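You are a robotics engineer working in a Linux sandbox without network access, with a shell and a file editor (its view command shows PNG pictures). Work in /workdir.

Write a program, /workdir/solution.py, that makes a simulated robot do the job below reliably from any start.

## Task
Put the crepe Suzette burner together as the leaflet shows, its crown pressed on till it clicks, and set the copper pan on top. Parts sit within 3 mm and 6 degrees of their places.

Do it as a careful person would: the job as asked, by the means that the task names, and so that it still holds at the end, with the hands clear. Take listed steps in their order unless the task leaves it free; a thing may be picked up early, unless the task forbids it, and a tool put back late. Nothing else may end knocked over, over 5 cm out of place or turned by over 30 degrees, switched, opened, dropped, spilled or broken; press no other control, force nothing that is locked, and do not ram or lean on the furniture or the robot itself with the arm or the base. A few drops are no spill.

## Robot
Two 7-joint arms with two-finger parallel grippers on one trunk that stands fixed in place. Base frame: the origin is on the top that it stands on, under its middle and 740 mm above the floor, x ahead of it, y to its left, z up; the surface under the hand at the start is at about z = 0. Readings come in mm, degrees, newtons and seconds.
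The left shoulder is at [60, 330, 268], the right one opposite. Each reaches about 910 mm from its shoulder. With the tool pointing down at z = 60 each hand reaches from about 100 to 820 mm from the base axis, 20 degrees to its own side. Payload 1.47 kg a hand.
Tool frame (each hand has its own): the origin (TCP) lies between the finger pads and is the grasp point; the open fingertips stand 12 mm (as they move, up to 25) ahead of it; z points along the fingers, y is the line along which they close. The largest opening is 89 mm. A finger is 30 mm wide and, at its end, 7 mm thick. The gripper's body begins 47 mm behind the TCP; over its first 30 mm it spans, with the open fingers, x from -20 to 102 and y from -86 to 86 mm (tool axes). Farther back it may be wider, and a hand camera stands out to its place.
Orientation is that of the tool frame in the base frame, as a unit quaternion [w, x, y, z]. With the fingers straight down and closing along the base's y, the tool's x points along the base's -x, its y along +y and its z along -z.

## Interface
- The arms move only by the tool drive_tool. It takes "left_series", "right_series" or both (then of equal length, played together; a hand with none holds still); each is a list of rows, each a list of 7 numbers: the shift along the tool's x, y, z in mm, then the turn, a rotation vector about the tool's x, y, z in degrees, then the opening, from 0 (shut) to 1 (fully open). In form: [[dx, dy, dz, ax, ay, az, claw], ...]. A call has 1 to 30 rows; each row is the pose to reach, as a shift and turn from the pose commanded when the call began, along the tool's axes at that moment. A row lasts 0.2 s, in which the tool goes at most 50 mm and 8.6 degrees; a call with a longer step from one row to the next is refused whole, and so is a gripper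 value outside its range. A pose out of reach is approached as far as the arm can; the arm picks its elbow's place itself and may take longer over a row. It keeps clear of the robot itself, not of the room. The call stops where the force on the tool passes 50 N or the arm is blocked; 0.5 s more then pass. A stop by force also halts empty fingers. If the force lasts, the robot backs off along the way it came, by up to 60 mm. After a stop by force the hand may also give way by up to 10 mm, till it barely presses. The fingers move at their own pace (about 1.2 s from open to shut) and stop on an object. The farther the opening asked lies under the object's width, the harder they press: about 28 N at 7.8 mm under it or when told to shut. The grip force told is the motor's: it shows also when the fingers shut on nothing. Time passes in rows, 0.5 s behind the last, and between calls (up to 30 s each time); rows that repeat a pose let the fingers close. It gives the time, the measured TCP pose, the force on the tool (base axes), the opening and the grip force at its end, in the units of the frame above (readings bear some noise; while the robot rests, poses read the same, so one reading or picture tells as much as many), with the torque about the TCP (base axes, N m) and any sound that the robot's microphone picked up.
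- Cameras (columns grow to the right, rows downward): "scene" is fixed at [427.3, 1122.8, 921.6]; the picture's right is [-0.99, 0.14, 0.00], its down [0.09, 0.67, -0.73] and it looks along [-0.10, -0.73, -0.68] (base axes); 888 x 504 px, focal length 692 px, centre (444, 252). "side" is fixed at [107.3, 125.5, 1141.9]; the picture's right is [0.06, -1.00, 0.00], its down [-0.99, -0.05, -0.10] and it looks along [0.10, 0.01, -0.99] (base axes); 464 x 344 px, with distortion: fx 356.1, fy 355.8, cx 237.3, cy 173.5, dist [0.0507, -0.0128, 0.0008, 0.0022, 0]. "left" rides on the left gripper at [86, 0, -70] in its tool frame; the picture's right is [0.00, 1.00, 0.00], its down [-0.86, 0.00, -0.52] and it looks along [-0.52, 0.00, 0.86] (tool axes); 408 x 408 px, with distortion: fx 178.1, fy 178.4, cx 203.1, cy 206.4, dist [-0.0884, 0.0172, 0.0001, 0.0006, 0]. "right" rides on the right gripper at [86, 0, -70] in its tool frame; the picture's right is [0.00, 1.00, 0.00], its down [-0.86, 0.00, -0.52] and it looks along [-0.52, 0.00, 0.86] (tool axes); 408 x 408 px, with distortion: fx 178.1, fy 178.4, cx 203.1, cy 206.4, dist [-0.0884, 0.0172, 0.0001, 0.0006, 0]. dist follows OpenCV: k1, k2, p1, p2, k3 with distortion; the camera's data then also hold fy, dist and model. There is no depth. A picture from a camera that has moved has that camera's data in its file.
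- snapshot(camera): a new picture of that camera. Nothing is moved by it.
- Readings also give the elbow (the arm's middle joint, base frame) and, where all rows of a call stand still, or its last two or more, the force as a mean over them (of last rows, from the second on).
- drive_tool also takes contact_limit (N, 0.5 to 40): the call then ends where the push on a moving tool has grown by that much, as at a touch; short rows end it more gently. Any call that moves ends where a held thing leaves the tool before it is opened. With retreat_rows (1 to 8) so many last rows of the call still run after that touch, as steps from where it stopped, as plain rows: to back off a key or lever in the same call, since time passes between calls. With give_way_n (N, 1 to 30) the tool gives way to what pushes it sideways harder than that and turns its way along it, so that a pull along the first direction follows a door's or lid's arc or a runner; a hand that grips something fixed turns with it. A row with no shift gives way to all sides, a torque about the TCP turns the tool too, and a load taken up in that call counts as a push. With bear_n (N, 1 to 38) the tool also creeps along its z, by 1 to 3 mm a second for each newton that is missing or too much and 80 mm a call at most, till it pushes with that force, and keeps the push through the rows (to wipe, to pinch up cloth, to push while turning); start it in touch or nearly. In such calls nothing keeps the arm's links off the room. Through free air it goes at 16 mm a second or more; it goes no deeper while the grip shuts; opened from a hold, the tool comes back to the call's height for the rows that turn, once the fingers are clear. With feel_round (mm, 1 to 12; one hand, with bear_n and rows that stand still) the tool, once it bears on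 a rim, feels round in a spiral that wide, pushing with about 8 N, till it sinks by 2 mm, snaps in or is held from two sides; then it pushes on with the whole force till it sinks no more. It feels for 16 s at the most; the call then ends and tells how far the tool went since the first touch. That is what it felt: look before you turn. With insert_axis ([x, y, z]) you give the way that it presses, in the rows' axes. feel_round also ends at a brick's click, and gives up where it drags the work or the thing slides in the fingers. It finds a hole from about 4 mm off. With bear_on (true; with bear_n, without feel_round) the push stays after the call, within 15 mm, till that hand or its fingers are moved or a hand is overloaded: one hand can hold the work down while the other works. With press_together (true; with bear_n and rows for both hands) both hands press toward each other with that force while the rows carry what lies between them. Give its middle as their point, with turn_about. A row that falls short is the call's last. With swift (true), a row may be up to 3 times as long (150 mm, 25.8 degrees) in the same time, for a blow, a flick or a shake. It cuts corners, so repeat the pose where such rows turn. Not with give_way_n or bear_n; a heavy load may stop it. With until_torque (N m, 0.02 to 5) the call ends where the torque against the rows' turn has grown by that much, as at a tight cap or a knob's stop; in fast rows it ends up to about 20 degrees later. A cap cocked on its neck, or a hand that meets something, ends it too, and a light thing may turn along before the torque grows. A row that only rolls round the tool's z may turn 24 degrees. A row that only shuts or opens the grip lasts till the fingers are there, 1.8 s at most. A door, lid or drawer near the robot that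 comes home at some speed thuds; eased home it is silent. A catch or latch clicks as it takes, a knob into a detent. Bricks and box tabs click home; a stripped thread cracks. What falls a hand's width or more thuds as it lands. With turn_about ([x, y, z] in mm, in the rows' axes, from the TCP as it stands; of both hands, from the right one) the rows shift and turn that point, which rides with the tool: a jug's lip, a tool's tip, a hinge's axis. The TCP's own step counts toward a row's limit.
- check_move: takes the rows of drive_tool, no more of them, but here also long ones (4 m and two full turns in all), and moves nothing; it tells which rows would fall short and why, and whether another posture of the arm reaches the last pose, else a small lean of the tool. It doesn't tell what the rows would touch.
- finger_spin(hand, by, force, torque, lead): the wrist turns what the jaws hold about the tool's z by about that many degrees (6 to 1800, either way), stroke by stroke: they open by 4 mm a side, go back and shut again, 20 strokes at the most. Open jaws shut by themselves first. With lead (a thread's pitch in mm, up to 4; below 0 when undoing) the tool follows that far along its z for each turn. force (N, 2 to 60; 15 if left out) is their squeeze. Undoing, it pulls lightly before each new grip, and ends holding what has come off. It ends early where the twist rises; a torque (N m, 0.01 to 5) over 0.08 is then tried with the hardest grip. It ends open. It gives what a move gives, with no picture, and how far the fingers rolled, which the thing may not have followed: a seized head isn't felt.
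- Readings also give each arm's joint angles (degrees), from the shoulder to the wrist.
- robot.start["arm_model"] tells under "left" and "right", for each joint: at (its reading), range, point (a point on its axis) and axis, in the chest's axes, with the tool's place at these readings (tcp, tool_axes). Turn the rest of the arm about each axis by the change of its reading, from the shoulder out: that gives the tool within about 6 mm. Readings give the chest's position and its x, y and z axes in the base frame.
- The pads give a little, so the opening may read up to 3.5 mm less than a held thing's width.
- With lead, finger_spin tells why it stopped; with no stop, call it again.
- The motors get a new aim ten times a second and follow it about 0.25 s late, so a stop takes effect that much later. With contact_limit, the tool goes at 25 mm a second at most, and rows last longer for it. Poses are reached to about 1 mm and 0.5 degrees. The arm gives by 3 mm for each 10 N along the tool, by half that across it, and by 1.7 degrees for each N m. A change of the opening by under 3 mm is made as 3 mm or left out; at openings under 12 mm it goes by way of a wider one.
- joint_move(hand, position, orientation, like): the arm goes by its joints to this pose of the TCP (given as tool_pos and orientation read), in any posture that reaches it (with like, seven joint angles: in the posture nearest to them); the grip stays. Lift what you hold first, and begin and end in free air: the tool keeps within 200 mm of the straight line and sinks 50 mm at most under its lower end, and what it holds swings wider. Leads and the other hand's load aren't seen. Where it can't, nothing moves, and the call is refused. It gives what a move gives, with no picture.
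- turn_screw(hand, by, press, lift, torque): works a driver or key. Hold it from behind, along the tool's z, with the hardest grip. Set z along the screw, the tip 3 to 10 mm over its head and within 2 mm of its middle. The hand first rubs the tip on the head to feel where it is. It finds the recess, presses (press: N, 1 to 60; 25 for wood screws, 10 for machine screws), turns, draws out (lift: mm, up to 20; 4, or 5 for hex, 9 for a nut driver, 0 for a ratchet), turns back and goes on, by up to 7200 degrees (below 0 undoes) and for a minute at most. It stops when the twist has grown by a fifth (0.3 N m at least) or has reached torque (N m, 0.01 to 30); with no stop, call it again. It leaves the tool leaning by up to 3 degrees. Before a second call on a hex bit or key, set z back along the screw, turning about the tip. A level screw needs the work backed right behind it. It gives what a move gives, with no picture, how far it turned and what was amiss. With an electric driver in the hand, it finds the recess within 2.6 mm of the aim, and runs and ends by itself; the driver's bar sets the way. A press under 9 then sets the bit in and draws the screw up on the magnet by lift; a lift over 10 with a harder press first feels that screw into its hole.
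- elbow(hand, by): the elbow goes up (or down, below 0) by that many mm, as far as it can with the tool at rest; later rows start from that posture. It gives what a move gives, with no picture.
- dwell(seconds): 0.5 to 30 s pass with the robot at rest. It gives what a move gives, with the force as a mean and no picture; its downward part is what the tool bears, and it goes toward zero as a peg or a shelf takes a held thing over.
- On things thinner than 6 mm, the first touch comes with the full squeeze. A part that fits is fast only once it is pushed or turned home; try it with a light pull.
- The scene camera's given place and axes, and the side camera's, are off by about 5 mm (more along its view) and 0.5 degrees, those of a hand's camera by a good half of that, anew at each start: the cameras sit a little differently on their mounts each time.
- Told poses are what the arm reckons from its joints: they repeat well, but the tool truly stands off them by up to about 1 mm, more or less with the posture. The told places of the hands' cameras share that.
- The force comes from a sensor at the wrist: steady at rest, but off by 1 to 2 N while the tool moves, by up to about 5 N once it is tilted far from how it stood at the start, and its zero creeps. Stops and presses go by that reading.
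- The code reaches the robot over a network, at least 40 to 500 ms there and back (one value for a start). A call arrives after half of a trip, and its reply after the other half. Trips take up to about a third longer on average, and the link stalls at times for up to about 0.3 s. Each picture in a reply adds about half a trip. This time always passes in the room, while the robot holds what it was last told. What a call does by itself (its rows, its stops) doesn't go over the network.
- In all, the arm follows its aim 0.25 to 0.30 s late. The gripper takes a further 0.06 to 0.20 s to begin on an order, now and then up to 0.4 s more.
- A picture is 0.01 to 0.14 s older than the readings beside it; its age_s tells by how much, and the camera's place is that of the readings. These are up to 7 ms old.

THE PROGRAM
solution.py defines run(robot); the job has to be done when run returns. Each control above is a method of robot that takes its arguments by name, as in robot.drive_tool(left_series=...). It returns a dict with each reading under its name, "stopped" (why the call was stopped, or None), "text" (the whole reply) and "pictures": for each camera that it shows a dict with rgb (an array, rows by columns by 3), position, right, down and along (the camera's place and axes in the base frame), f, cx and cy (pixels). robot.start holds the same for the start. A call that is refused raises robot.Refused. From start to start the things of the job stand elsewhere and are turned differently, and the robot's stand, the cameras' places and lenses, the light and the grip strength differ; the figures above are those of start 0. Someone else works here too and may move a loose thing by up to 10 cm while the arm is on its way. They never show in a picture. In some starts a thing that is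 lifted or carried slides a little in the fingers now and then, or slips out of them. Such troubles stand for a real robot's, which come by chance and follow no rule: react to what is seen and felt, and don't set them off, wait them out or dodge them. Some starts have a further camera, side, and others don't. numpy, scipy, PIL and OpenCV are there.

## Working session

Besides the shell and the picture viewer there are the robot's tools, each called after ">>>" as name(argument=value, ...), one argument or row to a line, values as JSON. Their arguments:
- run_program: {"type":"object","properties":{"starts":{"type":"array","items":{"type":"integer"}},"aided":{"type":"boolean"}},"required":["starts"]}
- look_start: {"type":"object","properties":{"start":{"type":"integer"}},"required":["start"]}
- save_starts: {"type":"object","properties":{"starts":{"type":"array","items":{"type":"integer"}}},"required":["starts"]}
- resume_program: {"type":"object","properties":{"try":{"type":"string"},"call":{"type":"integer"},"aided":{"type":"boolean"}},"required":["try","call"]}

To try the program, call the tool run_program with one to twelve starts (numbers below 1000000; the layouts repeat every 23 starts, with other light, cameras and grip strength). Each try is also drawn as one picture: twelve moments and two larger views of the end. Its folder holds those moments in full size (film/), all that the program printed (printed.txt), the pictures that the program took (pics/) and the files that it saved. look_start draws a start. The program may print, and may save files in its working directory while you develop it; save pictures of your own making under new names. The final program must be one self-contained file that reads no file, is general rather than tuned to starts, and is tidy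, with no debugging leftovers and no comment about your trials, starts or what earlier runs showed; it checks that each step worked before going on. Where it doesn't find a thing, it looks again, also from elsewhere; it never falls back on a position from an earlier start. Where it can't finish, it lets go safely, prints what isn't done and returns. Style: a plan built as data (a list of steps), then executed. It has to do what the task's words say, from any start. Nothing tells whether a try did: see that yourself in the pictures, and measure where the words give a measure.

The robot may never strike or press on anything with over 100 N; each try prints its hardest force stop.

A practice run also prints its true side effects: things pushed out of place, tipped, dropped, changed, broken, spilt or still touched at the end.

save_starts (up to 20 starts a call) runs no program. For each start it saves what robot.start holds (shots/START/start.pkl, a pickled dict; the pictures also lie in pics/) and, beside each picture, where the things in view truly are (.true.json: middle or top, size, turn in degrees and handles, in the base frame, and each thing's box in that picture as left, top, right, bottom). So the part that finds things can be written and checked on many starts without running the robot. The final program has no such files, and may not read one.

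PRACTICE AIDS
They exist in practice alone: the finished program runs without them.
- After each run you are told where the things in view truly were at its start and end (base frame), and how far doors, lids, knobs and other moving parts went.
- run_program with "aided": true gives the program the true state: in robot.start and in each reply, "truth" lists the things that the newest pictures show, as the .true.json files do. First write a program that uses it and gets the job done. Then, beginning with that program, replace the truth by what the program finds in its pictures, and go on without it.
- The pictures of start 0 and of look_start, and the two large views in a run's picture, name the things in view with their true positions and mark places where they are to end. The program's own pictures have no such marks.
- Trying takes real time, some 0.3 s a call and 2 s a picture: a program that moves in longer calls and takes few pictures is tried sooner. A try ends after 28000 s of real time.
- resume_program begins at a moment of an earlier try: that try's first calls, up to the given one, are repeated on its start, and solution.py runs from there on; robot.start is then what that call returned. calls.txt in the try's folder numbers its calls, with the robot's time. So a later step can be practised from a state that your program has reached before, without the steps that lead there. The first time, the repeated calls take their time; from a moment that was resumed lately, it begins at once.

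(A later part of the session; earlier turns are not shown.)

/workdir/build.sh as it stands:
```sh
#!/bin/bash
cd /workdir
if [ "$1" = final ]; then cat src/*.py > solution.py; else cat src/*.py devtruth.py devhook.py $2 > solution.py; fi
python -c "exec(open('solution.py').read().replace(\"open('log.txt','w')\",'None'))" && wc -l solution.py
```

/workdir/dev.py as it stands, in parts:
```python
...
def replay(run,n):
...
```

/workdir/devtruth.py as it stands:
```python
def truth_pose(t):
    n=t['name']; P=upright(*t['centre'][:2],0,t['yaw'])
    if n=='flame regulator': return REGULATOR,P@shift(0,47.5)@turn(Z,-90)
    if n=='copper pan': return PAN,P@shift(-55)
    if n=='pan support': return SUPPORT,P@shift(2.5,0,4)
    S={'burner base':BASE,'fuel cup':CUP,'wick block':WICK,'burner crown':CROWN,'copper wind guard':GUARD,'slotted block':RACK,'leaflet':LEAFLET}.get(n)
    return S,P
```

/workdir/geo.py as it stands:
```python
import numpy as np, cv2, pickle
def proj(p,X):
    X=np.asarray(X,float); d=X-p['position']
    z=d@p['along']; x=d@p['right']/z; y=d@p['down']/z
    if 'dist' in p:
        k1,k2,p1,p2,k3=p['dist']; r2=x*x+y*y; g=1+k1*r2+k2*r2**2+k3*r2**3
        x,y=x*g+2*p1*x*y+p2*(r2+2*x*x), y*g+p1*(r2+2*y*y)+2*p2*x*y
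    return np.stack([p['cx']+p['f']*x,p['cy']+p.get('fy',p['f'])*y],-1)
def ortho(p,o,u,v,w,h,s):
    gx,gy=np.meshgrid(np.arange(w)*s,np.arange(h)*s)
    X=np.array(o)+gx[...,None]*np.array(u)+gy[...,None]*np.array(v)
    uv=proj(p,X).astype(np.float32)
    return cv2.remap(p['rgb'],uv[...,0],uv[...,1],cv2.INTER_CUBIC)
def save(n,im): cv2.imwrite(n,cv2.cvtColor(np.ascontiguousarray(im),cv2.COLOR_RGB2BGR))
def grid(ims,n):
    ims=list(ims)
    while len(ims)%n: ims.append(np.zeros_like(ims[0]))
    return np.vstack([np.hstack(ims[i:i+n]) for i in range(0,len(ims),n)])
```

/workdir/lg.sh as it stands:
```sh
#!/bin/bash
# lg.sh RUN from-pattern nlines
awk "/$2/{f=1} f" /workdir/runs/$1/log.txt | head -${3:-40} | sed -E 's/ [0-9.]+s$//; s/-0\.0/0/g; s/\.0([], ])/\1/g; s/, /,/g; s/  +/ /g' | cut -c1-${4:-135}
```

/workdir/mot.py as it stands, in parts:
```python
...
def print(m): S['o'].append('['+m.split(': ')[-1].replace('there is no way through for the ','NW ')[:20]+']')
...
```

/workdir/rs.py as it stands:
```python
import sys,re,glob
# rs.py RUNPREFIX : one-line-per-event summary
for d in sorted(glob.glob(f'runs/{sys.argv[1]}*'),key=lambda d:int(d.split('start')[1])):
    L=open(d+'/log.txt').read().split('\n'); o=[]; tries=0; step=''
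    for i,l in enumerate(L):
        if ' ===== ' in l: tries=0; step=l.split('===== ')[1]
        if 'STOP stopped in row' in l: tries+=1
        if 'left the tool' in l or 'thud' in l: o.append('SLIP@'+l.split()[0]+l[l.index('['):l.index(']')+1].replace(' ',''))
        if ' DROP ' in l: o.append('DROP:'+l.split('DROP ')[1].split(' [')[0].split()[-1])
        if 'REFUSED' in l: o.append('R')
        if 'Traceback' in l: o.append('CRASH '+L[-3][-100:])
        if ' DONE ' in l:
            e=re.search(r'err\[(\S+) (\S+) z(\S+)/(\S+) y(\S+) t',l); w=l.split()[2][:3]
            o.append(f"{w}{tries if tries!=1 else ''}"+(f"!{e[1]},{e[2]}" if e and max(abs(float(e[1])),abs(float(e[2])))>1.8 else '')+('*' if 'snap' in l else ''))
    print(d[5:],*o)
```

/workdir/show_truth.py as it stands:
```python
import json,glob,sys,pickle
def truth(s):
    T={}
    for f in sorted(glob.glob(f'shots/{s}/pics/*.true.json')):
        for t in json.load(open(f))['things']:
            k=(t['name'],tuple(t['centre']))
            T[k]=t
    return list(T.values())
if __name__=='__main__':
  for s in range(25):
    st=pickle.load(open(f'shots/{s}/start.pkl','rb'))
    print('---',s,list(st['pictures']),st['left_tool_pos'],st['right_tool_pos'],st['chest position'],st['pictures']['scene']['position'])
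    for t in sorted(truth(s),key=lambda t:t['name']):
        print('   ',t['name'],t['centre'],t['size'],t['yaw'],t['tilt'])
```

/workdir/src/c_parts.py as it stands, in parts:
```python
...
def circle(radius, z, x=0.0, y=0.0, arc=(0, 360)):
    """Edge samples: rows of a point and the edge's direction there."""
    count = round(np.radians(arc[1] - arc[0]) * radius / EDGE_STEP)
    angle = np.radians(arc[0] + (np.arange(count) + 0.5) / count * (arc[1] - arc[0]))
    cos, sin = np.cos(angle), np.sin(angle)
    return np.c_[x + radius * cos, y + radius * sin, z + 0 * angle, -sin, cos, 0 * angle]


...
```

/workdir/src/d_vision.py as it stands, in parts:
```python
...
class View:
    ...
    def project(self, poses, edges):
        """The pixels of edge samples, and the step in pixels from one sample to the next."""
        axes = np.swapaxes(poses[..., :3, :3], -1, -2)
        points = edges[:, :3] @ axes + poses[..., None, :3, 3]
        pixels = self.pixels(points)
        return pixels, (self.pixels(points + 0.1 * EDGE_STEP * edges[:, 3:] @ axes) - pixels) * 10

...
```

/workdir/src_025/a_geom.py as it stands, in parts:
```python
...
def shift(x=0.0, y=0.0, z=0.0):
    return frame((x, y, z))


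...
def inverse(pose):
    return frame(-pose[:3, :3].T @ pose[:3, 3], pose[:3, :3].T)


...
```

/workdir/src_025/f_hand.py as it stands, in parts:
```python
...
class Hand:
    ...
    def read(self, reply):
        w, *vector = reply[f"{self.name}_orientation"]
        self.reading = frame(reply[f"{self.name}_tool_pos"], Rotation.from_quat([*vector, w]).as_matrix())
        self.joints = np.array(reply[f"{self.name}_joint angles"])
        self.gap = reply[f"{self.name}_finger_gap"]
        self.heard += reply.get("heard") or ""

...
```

>>> run_program(
  starts=[27,25,32,28,30,33,34,40],
  aided=true,
)

```text
start 27: the program ran to its end; ended at 586 s after 309 calls; force stops 0; side effects: suzette regulator is still touched; picture: runs/026_start27/film.png
truly, at the start (base frame, mm): burner base middle [237.0, -324.0, 36.0], turned -96.0 degrees; fuel cup middle [286.0, 92.0, 18.0], turned 116.0 degrees; wick block middle [172.0, 9.0, 27.0], turned 44.0 degrees; flame regulator middle [179.0, -100.0, 8.0], turned -94.0 degrees; copper wind guard middle [425.0, -198.0, 42.0], turned -72.0 degrees; pan support middle [419.0, -14.0, 29.0], turned -103.0 degrees; pan support middle [463.0, -24.0, 29.0], turned -103.0 degrees; pan support middle [507.0, -34.0, 29.0], turned -103.0 degrees; copper pan middle [360.0, -571.0, 22.0], turned 178.0 degrees; burner crown middle [322.0, 264.0, 7.0], turned 56.0 degrees; slotted block middle [463.0, -26.0, 8.0], turned -103.0 degrees; leaflet middle [675.0, -313.0, 133.0], turned -90.0 degrees; bag of sugar middle [707.0, 270.0, 69.0], turned -100.0 degrees
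truly, at the end (base frame, mm): burner base middle [254.0, -323.0, 36.0], turned -93.0 degrees; fuel cup middle [254.0, -323.0, 42.0], turned -85.0 degrees; wick block middle [254.0, -324.0, 55.0], turned 112.0 degrees; flame regulator middle [208.0, -321.0, 84.0], turned -93.0 degrees; copper wind guard middle [425.0, -198.0, 42.0], turned -72.0 degrees; pan support middle [419.0, -14.0, 29.0], turned -103.0 degrees; pan support middle [463.0, -24.0, 29.0], turned -103.0 degrees; pan support middle [507.0, -34.0, 29.0], turned -103.0 degrees; copper pan middle [360.0, -571.0, 22.0], turned 178.0 degrees; burner crown middle [254.0, -323.0, 57.0], turned 111.0 degrees
lay the regulator on the crown: the right arm cannot go on: it found no way there; nothing moved
lay the regulator on the crown: the flame regulator does not sit right
lay the regulator on the crown: the flame regulator does not sit right
lay the regulator on the crown: the flame regulator does not sit right
lay the regulator on the crown: the fingers have missed the flame regulator
lay the regulator on the crown: the flame regulator is not where it was
lay the regulator on the crown: the flame regulator does not sit right
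Not done: lay the regulator on the crown; see where the wind guard has its window; set the wind guard over them; see which way the

start 25: the program ran to its end; ended at 628 s after 325 calls; force stops 0; side effects: none; picture: runs/026_start25/film.png
truly, at the start (base frame, mm): burner base middle [425.0, 213.0, 36.0], turned -13.0 degrees; fuel cup middle [39.0, 454.0, 18.0], turned 40.0 degrees; wick block middle [260.0, 478.0, 27.0], turned -125.0 degrees; flame regulator middle [193.0, 348.0, 8.0], turned 19.0 degrees; copper wind guard middle [178.0, -4.0, 42.0], turned -109.0 degrees; pan support middle [379.0, 414.0, 29.0], turned -63.0 degrees; pan support middle [419.0, 434.0, 29.0], turned -63.0 degrees; pan support middle [459.0, 455.0, 29.0], turned -63.0 degrees; copper pan middle [494.0, -252.0, 22.0], turned -68.0 degrees; burner crown middle [429.0, 557.0, 7.0], turned -174.0 degrees; leaflet middle [643.0, 171.0, 133.0], turned -91.0 degrees
truly, at the end (base frame, mm): burner base middle [404.0, 215.0, 36.0], turned -17.0 degrees; fuel cup middle [405.0, 214.0, 42.0], turned 10.0 degrees; wick block middle [405.0, 214.0, 55.0], turned -96.0 degrees; flame regulator middle [391.0, 169.0, 72.0], turned -17.0 degrees; copper wind guard middle [405.0, 215.0, 58.0], turned -16.0 degrees; pan support middle [351.0, 202.0, 95.0], turned -167.0 degrees; pan support middle [421.0, 268.0, 95.0], turned 73.0 degrees; pan support middle [444.0, 173.0, 95.0], turned -47.0 degrees; copper pan middle [458.0, 196.0, 134.0], turned -17.0 degrees; burner crown middle [405.0, 214.0, 57.0], turned 36.0 degrees; can of fruit middle [707.0, -370.0, 58.0], turned -96.0 degrees; slotted block middle [420.0, 432.0, 8.0], turned -63.0 degrees
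lay the regulator on the crown: the left hand cannot reach the place
set pan support 2 in its notch: the left hand cannot reach the place
The burner is put together and the pan is on top.

start 32: the program ran to its end; ended at 595 s after 351 calls; force stops 0; side effects: none; picture: runs/026_start32/film.png
truly, at the start (base frame, mm): burner base middle [403.0, -289.0, 36.0], turned 8.0 degrees; fuel cup middle [203.0, 265.0, 18.0], turned 114.0 degrees; wick block middle [163.0, 84.0, 27.0], turned 23.0 degrees; flame regulator middle [340.0, 5.0, 8.0], turned -87.0 degrees; copper wind guard middle [85.0, -178.0, 42.0], turned -167.0 degrees; pan support middle [290.0, 178.0, 29.0], turned -84.0 degrees; pan support middle [335.0, 183.0, 29.0], turned -84.0 degrees; pan support middle [380.0, 188.0, 29.0], turned -84.0 degrees; copper pan middle [204.0, -546.0, 22.0], turned -154.0 degrees; burner crown middle [28.0, 208.0, 7.0], turned -130.0 degrees; leaflet middle [623.0, -94.0, 133.0], turned -91.0 degrees; can of fruit middle [657.0, -620.0, 58.0], turned -96.0 degrees; slotted block middle [335.0, 181.0, 8.0], turned -84.0 degrees
truly, at the end (base frame, mm): burner base middle [382.0, -288.0, 36.0], turned 5.0 degrees; fuel cup middle [383.0, -288.0, 42.0], turned 134.0 degrees; wick block middle [383.0, -288.0, 55.0], turned -31.0 degrees; flame regulator middle [387.0, -335.0, 72.0], turned 6.0 degrees; copper wind guard middle [382.0, -287.0, 58.0], turned 5.0 degrees; pan support middle [379.0, -231.0, 95.0], turned 95.0 degrees; pan support middle [433.0, -311.0, 95.0], turned -25.0 degrees; pan support middle [337.0, -319.0, 95.0], turned -145.0 degrees; copper pan middle [438.0, -282.0, 134.0], turned 4.0 degrees; burner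 crown middle [383.0, -288.0, 57.0], turned 145.0 degrees
The burner is put together and the pan is on top.

start 28: the program ran to its end; ended at 783 s after 451 calls; force stops 0; side effects: none; picture: runs/026_start28/film.png
truly, at the start (base frame, mm): burner base middle [245.0, -195.0, 36.0], turned -90.0 degrees; fuel cup middle [32.0, -124.0, 18.0], turned 78.0 degrees; wick block middle [312.0, 257.0, 27.0], turned 145.0 degrees; flame regulator middle [353.0, -3.0, 8.0], turned 113.0 degrees; copper wind guard middle [236.0, -383.0, 42.0], turned 86.0 degrees; pan support middle [241.0, 124.0, 29.0], turned -59.0 degrees; pan support middle [279.0, 147.0, 29.0], turned -59.0 degrees; pan support middle [318.0, 170.0, 29.0], turned -59.0 degrees; copper pan middle [199.0, -640.0, 22.0], turned 148.0 degrees; burner crown middle [172.0, -28.0, 7.0], turned -176.0 degrees; leaflet middle [567.0, -326.0, 133.0], turned -100.0 degrees; slotted block middle [280.0, 145.0, 8.0], turned -59.0 degrees
truly, at the end (base frame, mm): burner base middle [245.0, -195.0, 36.0], turned -90.0 degrees; fuel cup middle [246.0, -196.0, 42.0], turned 137.0 degrees; wick block middle [246.0, -196.0, 55.0], turned -172.0 degrees; flame regulator middle [199.0, -196.0, 72.0], turned -89.0 degrees; copper wind guard middle [245.0, -194.0, 58.0], turned -90.0 degrees; pan support middle [302.0, -195.0, 95.0], turned 1.0 degrees; pan support middle [218.0, -243.0, 95.0], turned -120.0 degrees; pan support middle [217.0, -145.0, 95.0], turned 121.0 degrees; copper pan middle [246.0, -250.0, 134.0], turned -91.0 degrees; burner crown middle [246.0, -196.0, 57.0], turned -176.0 degrees
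set the fuel cup in the base's ring: the fuel cup is not where it was
put the wick block in the cup: the wick block is not where it was
set the wind guard over them: the wind guard is not where it was
set pan support 2 in its notch: the pan support is not where it was
set the pan on top: the copper pan is not where it was
The burner is put together and the pan is on top.

start 30: the program ran to its end; ended at 1533 s after 596 calls; force stops 0; side effects: none; picture: runs/026_start30/film.png
truly, at the start (base frame, mm): burner base middle [379.0, 211.0, 36.0], turned -24.0 degrees; fuel cup middle [199.0, 617.0, 18.0], turned 147.0 degrees; wick block middle [376.0, 633.0, 27.0], turned -50.0 degrees; flame regulator middle [92.0, 467.0, 8.0], turned -151.0 degrees; copper wind guard middle [540.0, 6.0, 42.0], turned 174.0 degrees; pan support middle [315.0, 548.0, 29.0], turned -114.0 degrees; pan support middle [357.0, 530.0, 29.0], turned -114.0 degrees; pan support middle [398.0, 512.0, 29.0], turned -114.0 degrees; copper pan middle [435.0, -229.0, 22.0], turned 22.0 degrees; burner crown middle [520.0, 587.0, 7.0], turned -161.0 degrees; leaflet middle [639.0, 312.0, 133.0], turned -87.0 degrees
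truly, at the end (base frame, mm): burner base middle [379.0, 211.0, 36.0], turned -24.0 degrees; wick block middle [380.0, 211.0, 55.0], turned -96.0 degrees; flame regulator middle [361.0, 167.0, 72.0], turned -24.0 degrees; copper wind guard middle [379.0, 210.0, 58.0], turned -24.0 degrees; pan support middle [315.0, 548.0, 29.0], turned -114.0 degrees; pan support middle [403.0, 261.0, 95.0], turned 66.0 degrees; pan support middle [485.0, 206.0, 26.0], turned -74.0 degrees; copper pan middle [435.0, -229.0, 22.0], turned 22.0 degrees; slotted block middle [356.0, 528.0, 8.0], turned -114.0 degrees
set the fuel cup in the base's ring: the fuel cup is not where it was
set the fuel cup in the base's ring: the fuel cup is not where it was
put the wick block in the cup: the wick block is not where it was
lay the regulator on the crown: the flame regulator is not where it was
set the wind guard over them: the wind guard is not where it was
set pan support 2 in its notch: the pan support is not where it was
set pan support 2 in its notch: the pan support is not where it was
set pan support 2 in its notch: the pan support is not where it was
set pan support 2 in its notch: the pan support is not where it was
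set pan support 2 in its notch: no hand can look at the pan support
set pan support 2 in its notch: no hand can look at the pan support
set pan support 2 in its notch: the pan support is not where it was
Not done: set pan support 2 in its notch; set pan support 3 in its notch; set the pan on top; take the hands away

start 33: the program ran to its end; ended at 1553 s after 598 calls; force stops 0; side effects: none; picture: runs/026_start33/film.png
truly, at the start (base frame, mm): burner base middle [404.0, 157.0, 36.0], turned -54.0 degrees; fuel cup middle [232.0, 235.0, 18.0], turned 68.0 degrees; wick block middle [403.0, 645.0, 27.0], turned -116.0 degrees; flame regulator middle [491.0, 439.0, 8.0], turned -160.0 degrees; copper wind guard middle [179.0, -31.0, 42.0], turned -146.0 degrees; pan support middle [278.0, 384.0, 29.0], turned -85.0 degrees; pan support middle [323.0, 388.0, 29.0], turned -85.0 degrees; pan support middle [367.0, 392.0, 29.0], turned -85.0 degrees; copper pan middle [358.0, -331.0, 22.0], turned -75.0 degrees; burner crown middle [250.0, 492.0, 7.0], turned 33.0 degrees; slotted block middle [323.0, 386.0, 8.0], turned -85.0 degrees; leaflet middle [674.0, 159.0, 133.0], turned -89.0 degrees
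truly, at the end (base frame, mm): burner base middle [404.0, 157.0, 36.0], turned -54.0 degrees; wick block middle [405.0, 157.0, 55.0], turned 171.0 degrees; flame regulator middle [366.0, 128.0, 72.0], turned -54.0 degrees; copper wind guard middle [404.0, 157.0, 58.0], turned -54.0 degrees; pan support middle [278.0, 385.0, 29.0], turned -85.0 degrees; pan support middle [328.0, 379.0, 41.0], turned -88.0 degrees; pan support middle [450.0, 191.0, 95.0], turned 36.0 degrees; copper pan middle [358.0, -331.0, 22.0], turned -75.0 degrees; burner crown middle [404.0, 157.0, 57.0], turned -18.0 degrees; slotted block middle [322.0, 387.0, 8.0], turned -86.0 degrees
put the wick block in the cup: the wick block is not where it was
set the crown over the stem: the burner crown is not where it was
lay the regulator on the crown: the flame regulator is not where it was
set pan support 1 in its notch: the left hand cannot reach the place
set pan support 2 in its notch: the pan support is not where it was
set pan support 2 in its notch: the fingers have missed the pan support
set pan support 2 in its notch: the pan support is not where it was
set pan support 2 in its notch: the pan support is not where it was
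set pan support 2 in its notch: the pan support is not where it was
set pan support 2 in its notch: the pan support is not where it was
set pan support 2 in its notch: the pan support is not where it was
Not done: set pan support 2 in its notch; set pan support 3 in its notch; set the pan on top; take the hands away

start 34: the program ran to its end; ended at 234 s after 127 calls; force stops 0; side effects: none; picture: runs/026_start34/film.png
truly, at the start (base frame, mm): burner base middle [364.0, 155.0, 36.0], turned 93.0 degrees; fuel cup middle [122.0, 134.0, 18.0], turned -29.0 degrees; wick block middle [163.0, 482.0, 27.0], turned -89.0 degrees; flame regulator middle [207.0, 239.0, 8.0], turned 179.0 degrees; copper wind guard middle [180.0, -46.0, 42.0], turned -112.0 degrees; pan support middle [349.0, 325.0, 29.0], turned -90.0 degrees; pan support middle [394.0, 325.0, 29.0], turned -90.0 degrees; pan support middle [439.0, 325.0, 29.0], turned -90.0 degrees; copper pan middle [326.0, -387.0, 22.0], turned -177.0 degrees; burner crown middle [364.0, 424.0, 7.0], turned 37.0 degrees; leaflet middle [602.0, 19.0, 133.0], turned -87.0 degrees; slotted block middle [394.0, 323.0, 8.0], turned -90.0 degrees; bag of sugar middle [657.0, 620.0, 69.0], turned -100.0 degrees
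truly, at the end (base frame, mm): burner base middle [364.0, 155.0, 36.0], turned 93.0 degrees; fuel cup middle [122.0, 134.0, 18.0], turned -29.0 degrees; wick block middle [163.0, 482.0, 27.0], turned -89.0 degrees; flame regulator middle [207.0, 239.0, 8.0], turned 179.0 degrees; copper wind guard middle [180.0, -46.0, 42.0], turned -112.0 degrees; pan support middle [349.0, 325.0, 29.0], turned -90.0 degrees; pan support middle [394.0, 325.0, 29.0], turned -90.0 degrees; pan support middle [439.0, 325.0, 29.0], turned -90.0 degrees; copper pan middle [326.0, -387.0, 22.0], turned -177.0 degrees; burner crown middle [364.0, 424.0, 7.0], turned 37.0 degrees; slotted block middle [394.0, 323.0, 8.0], turned -90.0 degrees
find the parts: the wick block is nowhere to be seen
find the parts: the wick block is nowhere to be seen
find the parts: the wick block is nowhere to be seen
find the parts: the wick block is nowhere to be seen
find the parts: the wick block is nowhere to be seen
find the parts: the wick block is nowhere to be seen
find the parts: the wick block is nowhere to be seen
Not done: find the parts; set the fuel cup in the base's ring; put the wick block in the cup; set the crown over the stem; press t

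start 40: the program ran to its end; ended at 854 s after 392 calls; force stops 0; side effects: none; picture: runs/026_start40/film.png
truly, at the start (base frame, mm): burner base middle [375.0, 144.0, 36.0], turned -11.0 degrees; fuel cup middle [196.0, 268.0, 18.0], turned 87.0 degrees; wick block middle [143.0, 559.0, 27.0], turned 11.0 degrees; flame regulator middle [392.0, 302.0, 8.0], turned 98.0 degrees; copper wind guard middle [186.0, 56.0, 42.0], turned -100.0 degrees; pan support middle [369.0, 506.0, 29.0], turned -121.0 degrees; pan support middle [407.0, 483.0, 29.0], turned -121.0 degrees; pan support middle [445.0, 459.0, 29.0], turned -121.0 degrees; copper pan middle [403.0, -290.0, 22.0], turned -79.0 degrees; burner crown middle [224.0, 457.0, 7.0], turned 32.0 degrees; slotted block middle [406.0, 481.0, 8.0], turned -121.0 degrees; leaflet middle [658.0, 163.0, 133.0], turned -90.0 degrees; bag of sugar middle [707.0, 670.0, 69.0], turned -100.0 degrees
truly, at the end (base frame, mm): burner base middle [375.0, 144.0, 36.0], turned -11.0 degrees; fuel cup middle [375.0, 145.0, 42.0], turned 91.0 degrees; wick block middle [376.0, 146.0, 55.0], turned 1.0 degrees; flame regulator middle [367.0, 100.0, 72.0], turned -10.0 degrees; copper wind guard middle [375.0, 145.0, 58.0], turned -11.0 degrees; pan support middle [323.0, 127.0, 95.0], turned -160.0 degrees; pan support middle [386.0, 200.0, 95.0], turned 79.0 degrees; pan support middle [419.0, 107.0, 95.0], turned -41.0 degrees; copper pan middle [430.0, 133.0, 134.0], turned -13.0 degrees; burner crown middle [375.0, 145.0, 57.0], turned 95.0 degrees; slotted block middle [406.0, 481.0, 8.0], turned -121.0 degrees
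set the crown over the stem: the burner crown is not where it was
lay the regulator on the crown: the flame regulator is not where it was
set the wind guard over them: the wind guard is not where it was
set pan support 3 in its notch: the pan support is not where it was
The burner is put together and the pan is on top.
```

```bash
cd /workdir && python rs.py 026 && ./lg.sh 026_start34 '===== find the parts' 60 130 | grep -E 'wick|PRINT' | head -24
```

```text
026_start25 cup blo!1.0,-1.9 cro* reg2 gua sup sup2 sup pan0
026_start27 cup blo cro2 R
026_start28 DROP:cup cup DROP:block blo cro* reg DROP:guard gua sup DROP:support R sup4 sup DROP:pan pan
026_start30 DROP:cup cup DROP:block blo cro* DROP:regulator reg DROP:guard gua sup DROP:support
026_start32 cup5 blo cro reg gua sup sup sup pan0
026_start33 cup blo DROP:crown cro DROP:regulator reg gua sup DROP:support
026_start34
026_start40 cup blo DROP:crown cro* DROP:regulator reg DROP:guard SLIP@453[301.1,131.8,189.8] gua sup!-1.7,-1.9 sup DROP:support SLIP@718[342.6,208.7,182.5] sup!-2.4,0.8 pan!-2.4,-1.4
30 PRINT find the parts: the wick block is nowhere to be seen
79 PRINT find the parts: the wick block is nowhere to be seen
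106 PRINT find the parts: the wick block is nowhere to be seen
```

```bash
cd /workdir && ./lg.sh 026_start27 '===== make room' 330 135 | awk '/ fit /{ if (last==$3 $4) next; last=$3 $4} !/ fit /{last=""} {print}' | grep -v -E 'plain|fit (guard|block|pan|base)' | head -95
```

```text
219 ===== make room for the handles
219 --- choice left cost 11.5 grasp 0 tilt 0.0
221 drive l [238,-324.6,161] F [0,0,0] gap 26.4 
223 drive l [238,-324.6,160.5] F [0,0,0] gap 80.4 
224 joint l [236.7,-325.3,156.2] F [0,0,0] gap 80.4 q [75,48,0,58,0,74,39] dq 0.7 
224 fit regulator v[47] s0.88 e111 d[0.8,1,-0.1,0,0,-0.8] err[1.5 0.9 z-0.1/0 y-1 t0.0/0]
228 drive l [235.5,-323.9,91.4] F [0,0,0] gap 80.4 
232 drive l [236.4,-324.5,46.8] F [0,0,0] gap 80.4 
234 drive l [236.5,-324.9,47.1] F [-2,0,0] gap 61.2 
238 drive l [256,-325.7,46.6] F [-10,-1,0] gap 60.8 
242 drive l [255.1,-325.9,46.4] F [0,0,0] gap 79.6 
244 drive l [263.1,-324.4,156.7] F [0,0,0] gap 79.6 
244 --- choice left cost 4.27 grasp 0 tilt 0.0
246 drive l [263.2,-324.4,156.5] F [0,0,0] gap 79.6 
247 joint l [253.5,-323.8,156.4] F [0,0,0] gap 79.6 q [74,48,0,58,0,74,40] dq 0.78 
247 fit regulator v[50] s0.82 e90 d[1,1.1,-0.2,0,0,-0.8] err[1.3 0.7 z-0.2/0 y-1 t0.0/0]
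251 drive l [253.4,-323.3,91.4] F [0,0,0] gap 79.6 
255 drive l [253.1,-322.8,46] F [0,0,0] gap 79.6 
257 drive l [253,-323.7,46.5] F [-2,-2,0] gap 61.2 
259 drive l [253.5,-323.9,46.3] F [-14,3,2] gap 61.2 
262 drive l [253.7,-324,46.3] F [0,0,0] gap 80 
264 drive l [264,-322.9,157.1] F [0,0,0] gap 80 
264 ===== lay the regulator on the crown
264 --- choice right cost 8.11 grasp 3 tilt 30.0
275 joint l [430.8,-150.4,170.8] F [0,0,0] gap 80 q [58,25,-3,96,-11,54,55] dq 1.12 
278 joint l [199.7,154,421.8] F [0,0,0] gap 80 q [59,-10,9,102,-17,135,-38] dq 2.66 
281 joint l [202.5,534.2,342.5] F [0,0,0] gap 80 q [-56,-45,0,135,0,90,0] dq 1 
284 joint r [210.3,-323.4,214.8] F [0,1,-1] gap 88.7 q [2,-55,-1,159,0,91,2] dq 0.34 
289 joint r [274.5,-306.5,135] F [0,1,-1] gap 88.7 q [4,-34,9,162,-2,66,152] dq 1.84 
296 joint r [267.4,-347.4,135.2] F [0,-1,0] gap 88.7 q [-8,-40,-8,166,6,65,-136] dq 0.86 
300 joint r [231.9,-361.2,214.8] F [0,1,-1] gap 88.7 q [3,-58,2,161,-10,86,-54] dq 0.91 
304 joint r [240.2,-300.5,134.8] F [0,-1,0] gap 88.7 q [-6,-51,1,172,14,69,48] dq 0.41 
304 mount [-0.48,1.02,-0.84,02,0.51,-0.44] score 0.75 err[0.2 -0.2 z0.7/0 y0.5 t0.2/0]
307 drive r [240,-300.5,134.6] F [0,-1,0] gap 35.9 
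309 joint r [132.7,-93.9,142.5] F [0,1,-2] gap 35.9 q [58,-25,-6,157,24,67,44] dq 1.5 
309 fit regulator v[58] s0.90 e185 d[1.5,2.4,-0.3,0.1,0.1,0.2] err[0.7 -0.5 z-0.3/0 y0 t0.1/0]
313 drive r [130.7,-97,76.1] F [0,1,-1] gap 35.9 
313 fit regulator v[59] s0.77 e214 d[0.1,0.2,0.4,0,0,0] err[0.6 -0.7 z0.4/0 y-0.1 t0.0/0]
313 fit regulator v[58,59] s0.77 e400 d[-0.2,-0.1,0.4,0,0,0] err[0.8 -0.5 z0.4/0 y0 t0.0/0]
317 drive r [129.9,-95.9,32.2] F [0,0,-1] gap 35.9 
318 drive r [129.9,-96.1,32.2] F [0,1,-2] gap 16 
318 fit regulator v[60] s0.34 e160 d[0,-0.2,0.1,-0.9,0.1,-0.1] err[1 0.1 z0.1/0 y0 t0.8/0]
318 held z 0.98 off [0.3,-0.3,-1,-0.2,0,0.3]
321 drive r [130.3,-96.3,59.5] F [0,0,-2] gap 16 
321 fit regulator v[61] s0.61 e193 d[0,-0.1,0,0,0,0] err[0.6 -0.1 z28.6/27 y-0.1 t0.2/0]
321 held z 28.59 off [0.3,-0.3,-1,-0.2,0,0.3]
324 joint r [129.1,-151.8,48.9] F [0,1,-2] gap 16 q [52,-14,-3,166,23,54,22] dq 0.34 
326 joint r [192,-233.2,79.5] F [0,1,-2] gap 16 q [30,-20,-4,164,7,65,10] dq 1.14 
327 joint r [168.5,-314.8,154.3] F [0,1,-2] gap 16 q [12,-44,-4,165,-2,89,2] dq 0.56 
327 REFUSED joint_move right [9,-48,-9,168,-2,90,8] it found no way there; nothing moved
330 joint r [170,-315.2,155.2] F [0,1,-2] gap 16 q [12,-44,-4,165,-2,89,1] dq 0.37 
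331 joint r [165.6,-243.7,79.1] F [0,1,-2] gap 16 q [22,-27,4,169,11,67,9] dq 1.88 
332 joint r [139.2,-178.4,49.8] F [0,1,-2] gap 16 q [46,-17,-3,169,20,55,20] dq 1.54 
334 joint r [132,-95.1,141.4] F [0,0,-2] gap 16 q [58,-26,-6,158,24,67,43] dq 1.95 
334 fit regulator v[62] s0.65 e181 d[0,-0.3,0,-0.6,0,0.1] err[0.3 -0.8 z110.9/110 y-0.1 t0.7/0]
334 held z 110.93 off [0.3,-0.1,-1,0.3,0,-0.1]
339 drive r [130.8,-94.4,56] F [0,0,-2] gap 16 
339 fit regulator v[63] s0.66 e193 d[0,-0.1,0,0.5,0,0.1] err[1 -0.4 z25.5/24 y0 t0.5/0]
339 held z 25.48 off [0.3,-0.4,-1,-0.2,0,0]
343 drive r [131.1,-93.2,31.9] F [0,1,-1] gap 16 STOP stopped in row 10 (right hand): the force on the tool change 
343 fit regulator v[64] s0.62 e160 d[0,0,0,0,0,0] err[0.1 -1.2 z1.4/0 y-0.4 t0.4/0]
343 held z 1.45 off [0.3,-0.5,-1,-0.2,0,0.1]
345 drive r [131.1,-93.3,31.9] F [0,0,-1] gap 27.9 
347 drive r [131.6,-94.1,141.7] F [0,0,-2] gap 27.9 
347 PRINT lay the regulator on the crown: the right arm cannot go on: it found no way there; nothing moved
347 --- choice left cost 8.87 grasp 28 tilt 0.0
350 joint r [490.4,-215.3,395] F [0,0,0] gap 27.9 q [16,-5,-1,95,0,90,0] dq 1.1 
352 drive l [202.9,533.9,342.5] F [0,0,0] gap 40.1 
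354 joint l [431.1,286.4,265.9] F [0,0,-1] gap 40.1 q [5,-20,2,130,0,69,9] dq 0.33 
357 joint l [228.1,-101.7,141] F [0,0,0] gap 40.1 q [63,5,6,126,-1,48,20] dq 3.37 
357 fit regulator v[65] s0.85 e313 d[1,0.7,-0.1,0,0,-0.9] err[-1 -1.8 z-0.1/0 y-1.4 t0.0/0]
361 drive l [227.5,-100.8,74] F [0,0,0] gap 40.1 
361 fit regulator v[66] s0.85 e294 d[0,0.2,0.4,0,0,0.2] err[-1 -2 z0.4/0 y-1.2 t0.0/0]
361 fit regulator v[65,66] s0.85 e607 d[0,0,0.3,0,0,-0.1] err[-0.9 -1.9 z0.3/0 y-1.3 t0.0/0]
364 drive l [227.4,-101.1,29.4] F [0,0,0] gap 40.1 
366 drive l [227.4,-101,29.4] F [0,0,0] gap 22.8 
366 fit regulator v[67] s0.53 e140 d[-0.3,-0.3,0,-0.1,0.1,0.1] err[-0.3 -1.9 z-0.1/0 y-1.2 t0.2/0]
366 held z 0.88 off [0.5,-0.3,-1,0.4,-0.1,-0.3]
368 drive l [227.6,-101.9,57.9] F [0,0,-1] gap 22.8 
368 fit regulator v[68] s0.86 e142 d[0,0,0,0.1,-0.1,0] err[-0.1 -1.5 z29.5/28 y-1 t0.2/0]
368 held z 29.54 off [0.5,-0.4,-1,0.3,-0.1,-0.3]
372 joint l [260.5,-171.7,46.5] F [0,0,-1] gap 22.8 q [61,28,8,112,-5,40,11] dq 1.05 
374 joint l [319.1,-260.4,111.4] F [0,1,-1] gap 22.8 q [66,40,0,79,1,60,9] dq 0.74 
375 joint l [276.4,-316.1,151.6] F [0,0,-1] gap 22.8 q [71,48,1,58,0,73,37] dq 0.55 
376 joint l [254,-324,144.6] F [0,0,-1] gap 22.8 q [72,49,3,59,-3,72,27] dq 3.08 
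376 fit regulator v[69] s0.83 e140 d[0,0,0,0,0,0.1] err[0.1 -1.5 z116.0/115 y-0.5 t0.2/0]
376 held z 116.05 off [0.5,-0.4,-1,0.3,-0.1,-0.4]
379 drive l [253.9,-323.5,119.9] F [0,0,-1] gap 22.8 
379 fit regulator v[70] s0.85 e141 d[0,0,0,0,0,0.1] err[-0.2 -2.3 z91.4/90 y-0.9 t0.4/0]
379 held z 91.38 off [0.5,-0.4,-1,0.2,-0.1,-0.4]
383 drive l [254.5,-324.5,99] F [0,2,2] gap 23.2 STOP stopped in row 11 (left hand): the force on the tool changed 
383 fit regulator v[71] s0.31 e130 d[0.2,0.2,0,0,0,-0.5] err[-1.5 -0.8 z69.9/63 y3 t0.7/9]
383 held z 69.06 off [3.6,-1.6,0.2,-3.5,-7.5,2.4]
385 drive l [253.7,-323.8,98] F [0,0,0] gap 34.8 
387 drive l [254,-324.4,143.9] F [0,0,0] gap 34.8 
```

```bash
cd /workdir && awk '$1>=376' runs/026_start27/log.txt | sed -E 's/ [0-9.]+s$//; s/-0\.0/0/g; s/\.0([], ])/\1/g; s/, /,/g; s/  +/ /g' | awk '/ fit /{ if (last==$3 $4) next; last=$3 $4} !/ fit /{last=""} {print}' | grep -E 'fit (base|regul)|choice|PRINT|STOP' | cut -c1-120 | head -48; cat > /tmp/b.py <<'E'
exec(open('dev.py').read())
ims=[]
from PIL import Image
for n in (69,70,71,72):
    c,v=replay('026_start27',n)
    print(n,[(t['name'][:9],t['centre'],t['yaw'],t['tilt']) for t in v.p['truth'] if 'regul' in t['name'] or 'base' in t['name'] or 'crown' in t['name']])
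    ims.append(cv2.resize(v.rgb[60:330,70:340],(540,540),interpolation=cv2.INTER_CUBIC))
ims2=[]
for n in (9,11):
    c,v=replay('026_start34',n); uv,_=v.project(inverse(v.pose)@shift(163,482),circle(21,0)); print(v.p['camera'],uv.mean(0))
for n in range(5,13):
    c,v=replay('026_start34',n); uv,_=v.project(inverse(v.pose)@shift(163,482),circle(21,0)); u=uv.mean(0).astype(int)
    im=cv2.copyMakeBorder(v.rgb,60,60,60,60,cv2.BORDER_CONSTANT)
    ok=0<u[0]<v.rgb.shape[1] and 0<u[1]<v.rgb.shape[0]
    ims2.append(cv2.resize(im[u[1]+15:u[1]+105,u[0]+15:u[0]+105],(270,270),interpolation=cv2.INTER_CUBIC) if ok else np.zeros((270,270,3),np.uint8))
Image.fromarray(np.vstack([np.hstack(ims),np.hstack(ims2)])).resize((1620,608)).save('v/a.png')
E
python /tmp/b.py
```

```text
376 fit regulator v[69] s0.83 e140 d[0,0,0,0,0,0.1] err[0.1 -1.5 z116.0/115 y-0.5 t0.2/0]
376 fit base v[69] s0.80 e747 d[0.9,-0.6,0.4,0,0,-0.6] err[-0.4 -1.1 z0.4/0 y-0.1 t0.0/0]
379 fit regulator v[70] s0.85 e141 d[0,0,0,0,0,0.1] err[-0.2 -2.3 z91.4/90 y-0.9 t0.4/0]
379 fit base v[70] s0.80 e715 d[0.3,0.1,0.8,0,0,0] err[-0.3 -1.5 z0.8/0 y-0.1 t0.0/0]
383 drive l [254.5,-324.5,99] F [0,2,2] gap 23.2 STOP stopped in row 11 (left hand): the force on the tool changed 
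383 fit regulator v[71] s0.31 e130 d[0.2,0.2,0,0,0,-0.5] err[-1.5 -0.8 z69.9/63 y3 t0.7/9]
389 fit base v[72,73] s0.61 e2125 d[-0.3,-0.1,0.7,0,0,-0.1] err[-0.4 -1.1 z0.7/0 y-0.2 t0.0/0]
389 fit regulator v[72,73] s0.84 e534 d[1.3,1.6,3.3,8.3,-4.8,-13.4] err[-1.9 -2.5 z69.0/63 y-0.9 t9.6/10]
389 PRINT lay the regulator on the crown: the flame regulator does not sit right
389 --- choice left cost 11.12 grasp 43 tilt 15.0
413 fit base v[74] s0.77 e1160 d[-0.2,-0.2,0,0,0,-0.2] err[-0.6 -0.9 z0/0 y-0.4 t0.0/0]
418 fit regulator v[75] s0.76 e396 d[0.5,0.1,-0.3,0,0.1,0.1] err[-2.6 -2.3 z68.0/63 y-1 t9.6/10]
418 fit regulator v[74,75] s0.81 e776 d[-0.2,0,0,0,0.1,0] err[-2.4 -2.3 z68.0/63 y-1.1 t9.6/10]
424 fit regulator v[76] s0.73 e152 d[0.4,-0.3,0,-0.3,-0.3,0.5] err[-2.6 -1.7 z68.1/63 y-0.7 t9.4/10]
426 fit regulator v[77] s0.76 e175 d[0.1,0,0,0,0,0] err[-2.8 -1.6 z96.0/91 y-0.6 t9.4/10]
429 fit regulator v[78] s0.72 e171 d[0,0,0,0,0,0] err[-1 -0.4 z115.2/115 y0.4 t0.1/0]
429 fit base v[78] s0.74 e785 d[-0.2,-0.1,0.2,0,0,-0.1] err[-0.6 -0.7 z0.2/0 y-0.5 t0.0/0]
432 fit regulator v[79] s0.82 e170 d[0.1,0,0,0,0,-0.1] err[-1.3 -0.9 z91.3/90 y0.3 t0.1/0]
432 fit base v[79] s0.71 e716 d[0.1,-0.1,0.5,0.1,0,0] err[-0.8 -0.8 z0.5/0 y-0.5 t0.1/0]
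436 drive l [254.9,-323.5,101.6] F [0,0,0] gap 22.8 STOP stopped in row 11 (left hand): the force on the tool changed 
436 fit regulator v[80] s0.30 e148 d[0,0,0,0.1,0.1,-0.1] err[-1.6 -1.3 z69.2/62 y-0.3 t0.3/12]
441 fit base v[81,82] s0.54 e2252 d[-0.1,0.2,0.4,0.1,0,-0.3] err[-0.5 -0.8 z0.4/0 y-0.9 t0.1/0]
441 fit regulator v[81,82] s0.76 e780 d[1.2,0.3,4.1,2.1,-8.9,0.3] err[-2.6 -1.4 z69.5/63 y-0.7 t9.1/10]
441 PRINT lay the regulator on the crown: the flame regulator does not sit right
441 --- choice right cost 11.27 grasp 36 tilt 15.0
455 fit base v[83] s0.74 e1143 d[-0.4,0.7,0.4,0,0,0.4] err[0.2 -0.4 z0.4/0 y-0.4 t0.0/0]
459 fit regulator v[84] s0.80 e356 d[-0.6,0.3,0,0,0,-0.4] err[-1.2 -1.4 z69.4/63 y-0.7 t9.2/10]
459 fit regulator v[83,84] s0.83 e716 d[0.3,0.1,-0.2,0,0,0] err[-1.5 -1.4 z69.3/63 y-0.7 t9.2/10]
464 fit regulator v[85] s0.67 e177 d[0,-0.1,0,0.2,0,0.5] err[-1.3 -1.4 z69.4/63 y-0.2 t9.1/10]
467 fit regulator v[86] s0.68 e194 d[0,0,0,0.1,0,-0.1] err[-1.1 -1.1 z97.4/91 y-0.4 t9.1/10]
470 fit regulator v[87] s0.69 e188 d[0,0.1,0,0.2,0,0.2] err[0.9 -0.6 z116.3/115 y0.8 t0.2/1]
470 fit base v[87] s0.74 e712 d[-0.2,0.3,0.6,0,0,0.8] err[0.5 -0.2 z0.6/0 y0.3 t0.0/0]
473 fit regulator v[88] s0.71 e187 d[0,0,0,0.1,0,-0.1] err[1 -0.9 z91.7/90 y0.1 t0.3/1]
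473 fit base v[88] s0.73 e650 d[-0.1,0,0.9,0,0,-0.3] err[0.4 -0.1 z0.9/0 y0 t0.0/0]
477 drive r [255.9,-323.9,101.6] F [0,1,1] gap 22.8 STOP stopped in row 11 (right hand): the force on the tool change 
477 fit regulator v[89] s0.31 e153 d[0,0.2,0,0.1,0,0.2] err[0.3 -0.8 z69.3/64 y0.3 t0.3/10]
483 fit base v[90,91] s0.60 e2124 d[0.1,-0.1,0.6,0,0,0] err[0.3 -0.2 z0.6/0 y0.1 t0.0/0]
483 fit regulator v[90,91] s0.84 e693 d[0.5,0.2,4,2.1,-9.2,-1.6] err[-0.9 -1.1 z69.6/63 y-0.7 t9.4/10]
483 PRINT lay the regulator on the crown: the flame regulator does not sit right
483 --- choice left cost 14.75 grasp 25 tilt 30.0
494 fit base v[92] s0.91 e721 d[0.6,-0.4,0.2,0.1,0.1,-0.4] err[-0.1 -0.8 z0.2/0 y-0.4 t0.1/0]
499 fit regulator v[93] s0.83 e436 d[1,0.5,-0.3,0,0,-0.3] err[-2.4 -2.2 z69.1/63 y-1.3 t9.4/10]
499 fit regulator v[92,93] s0.83 e762 d[-0.2,-0.1,-0.2,0,0,0] err[-2.3 -2.1 z68.9/63 y-1.3 t9.4/10]
509 PRINT lay the regulator on the crown: the fingers have missed the flame regulator
509 --- choice right cost 14.79 grasp 43 tilt 15.0
520 fit base v[94] s0.51 e1164 d[-0.7,0.3,0.4,0,0,-0.2] err[0.2 -0.2 z0.4/0 y-0.5 t0.0/0]
524 fit regulator v[95] s0.25 e393 d[1.9,0,0.2,0,0,0.2] err[-1.2 -2.2 z69.7/64 y9.8 t9.4/12]
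524 PRINT lay the regulator on the crown: the flame regulator is not where it was
69 [('burner ba', [254.0, -323.0, 36.0], -93.0, 0), ('flame reg', [207.0, -322.0, 122.0], -92.0, 0), ('burner cr', [254.0, -323.0, 57.0], 114.0, 0)]
70 [('burner ba', [254.0, -323.0, 36.0], -93.0, 0), ('flame reg', [207.0, -321.0, 98.0], -92.0, 0), ('burner cr', [254.0, -323.0, 57.0], 114.0, 0)]
71 [('burner ba', [254.0, -323.0, 36.0], -93.0, 0), ('flame reg', [209.0, -319.0, 83.0], -97.0, 9), ('burner cr', [254.0, -323.0, 57.0], 113.0, 0)]
72 [('burner ba', [254.0, -323.0, 36.0], -93.0, 0), ('flame reg', [209.0, -311.0, 79.0], -106.0, 10), ('burner cr', [254.0, -323.0, 57.0], 113.0, 0)]
right [-172.07   27.51]
scene [448.71 378.19]
```

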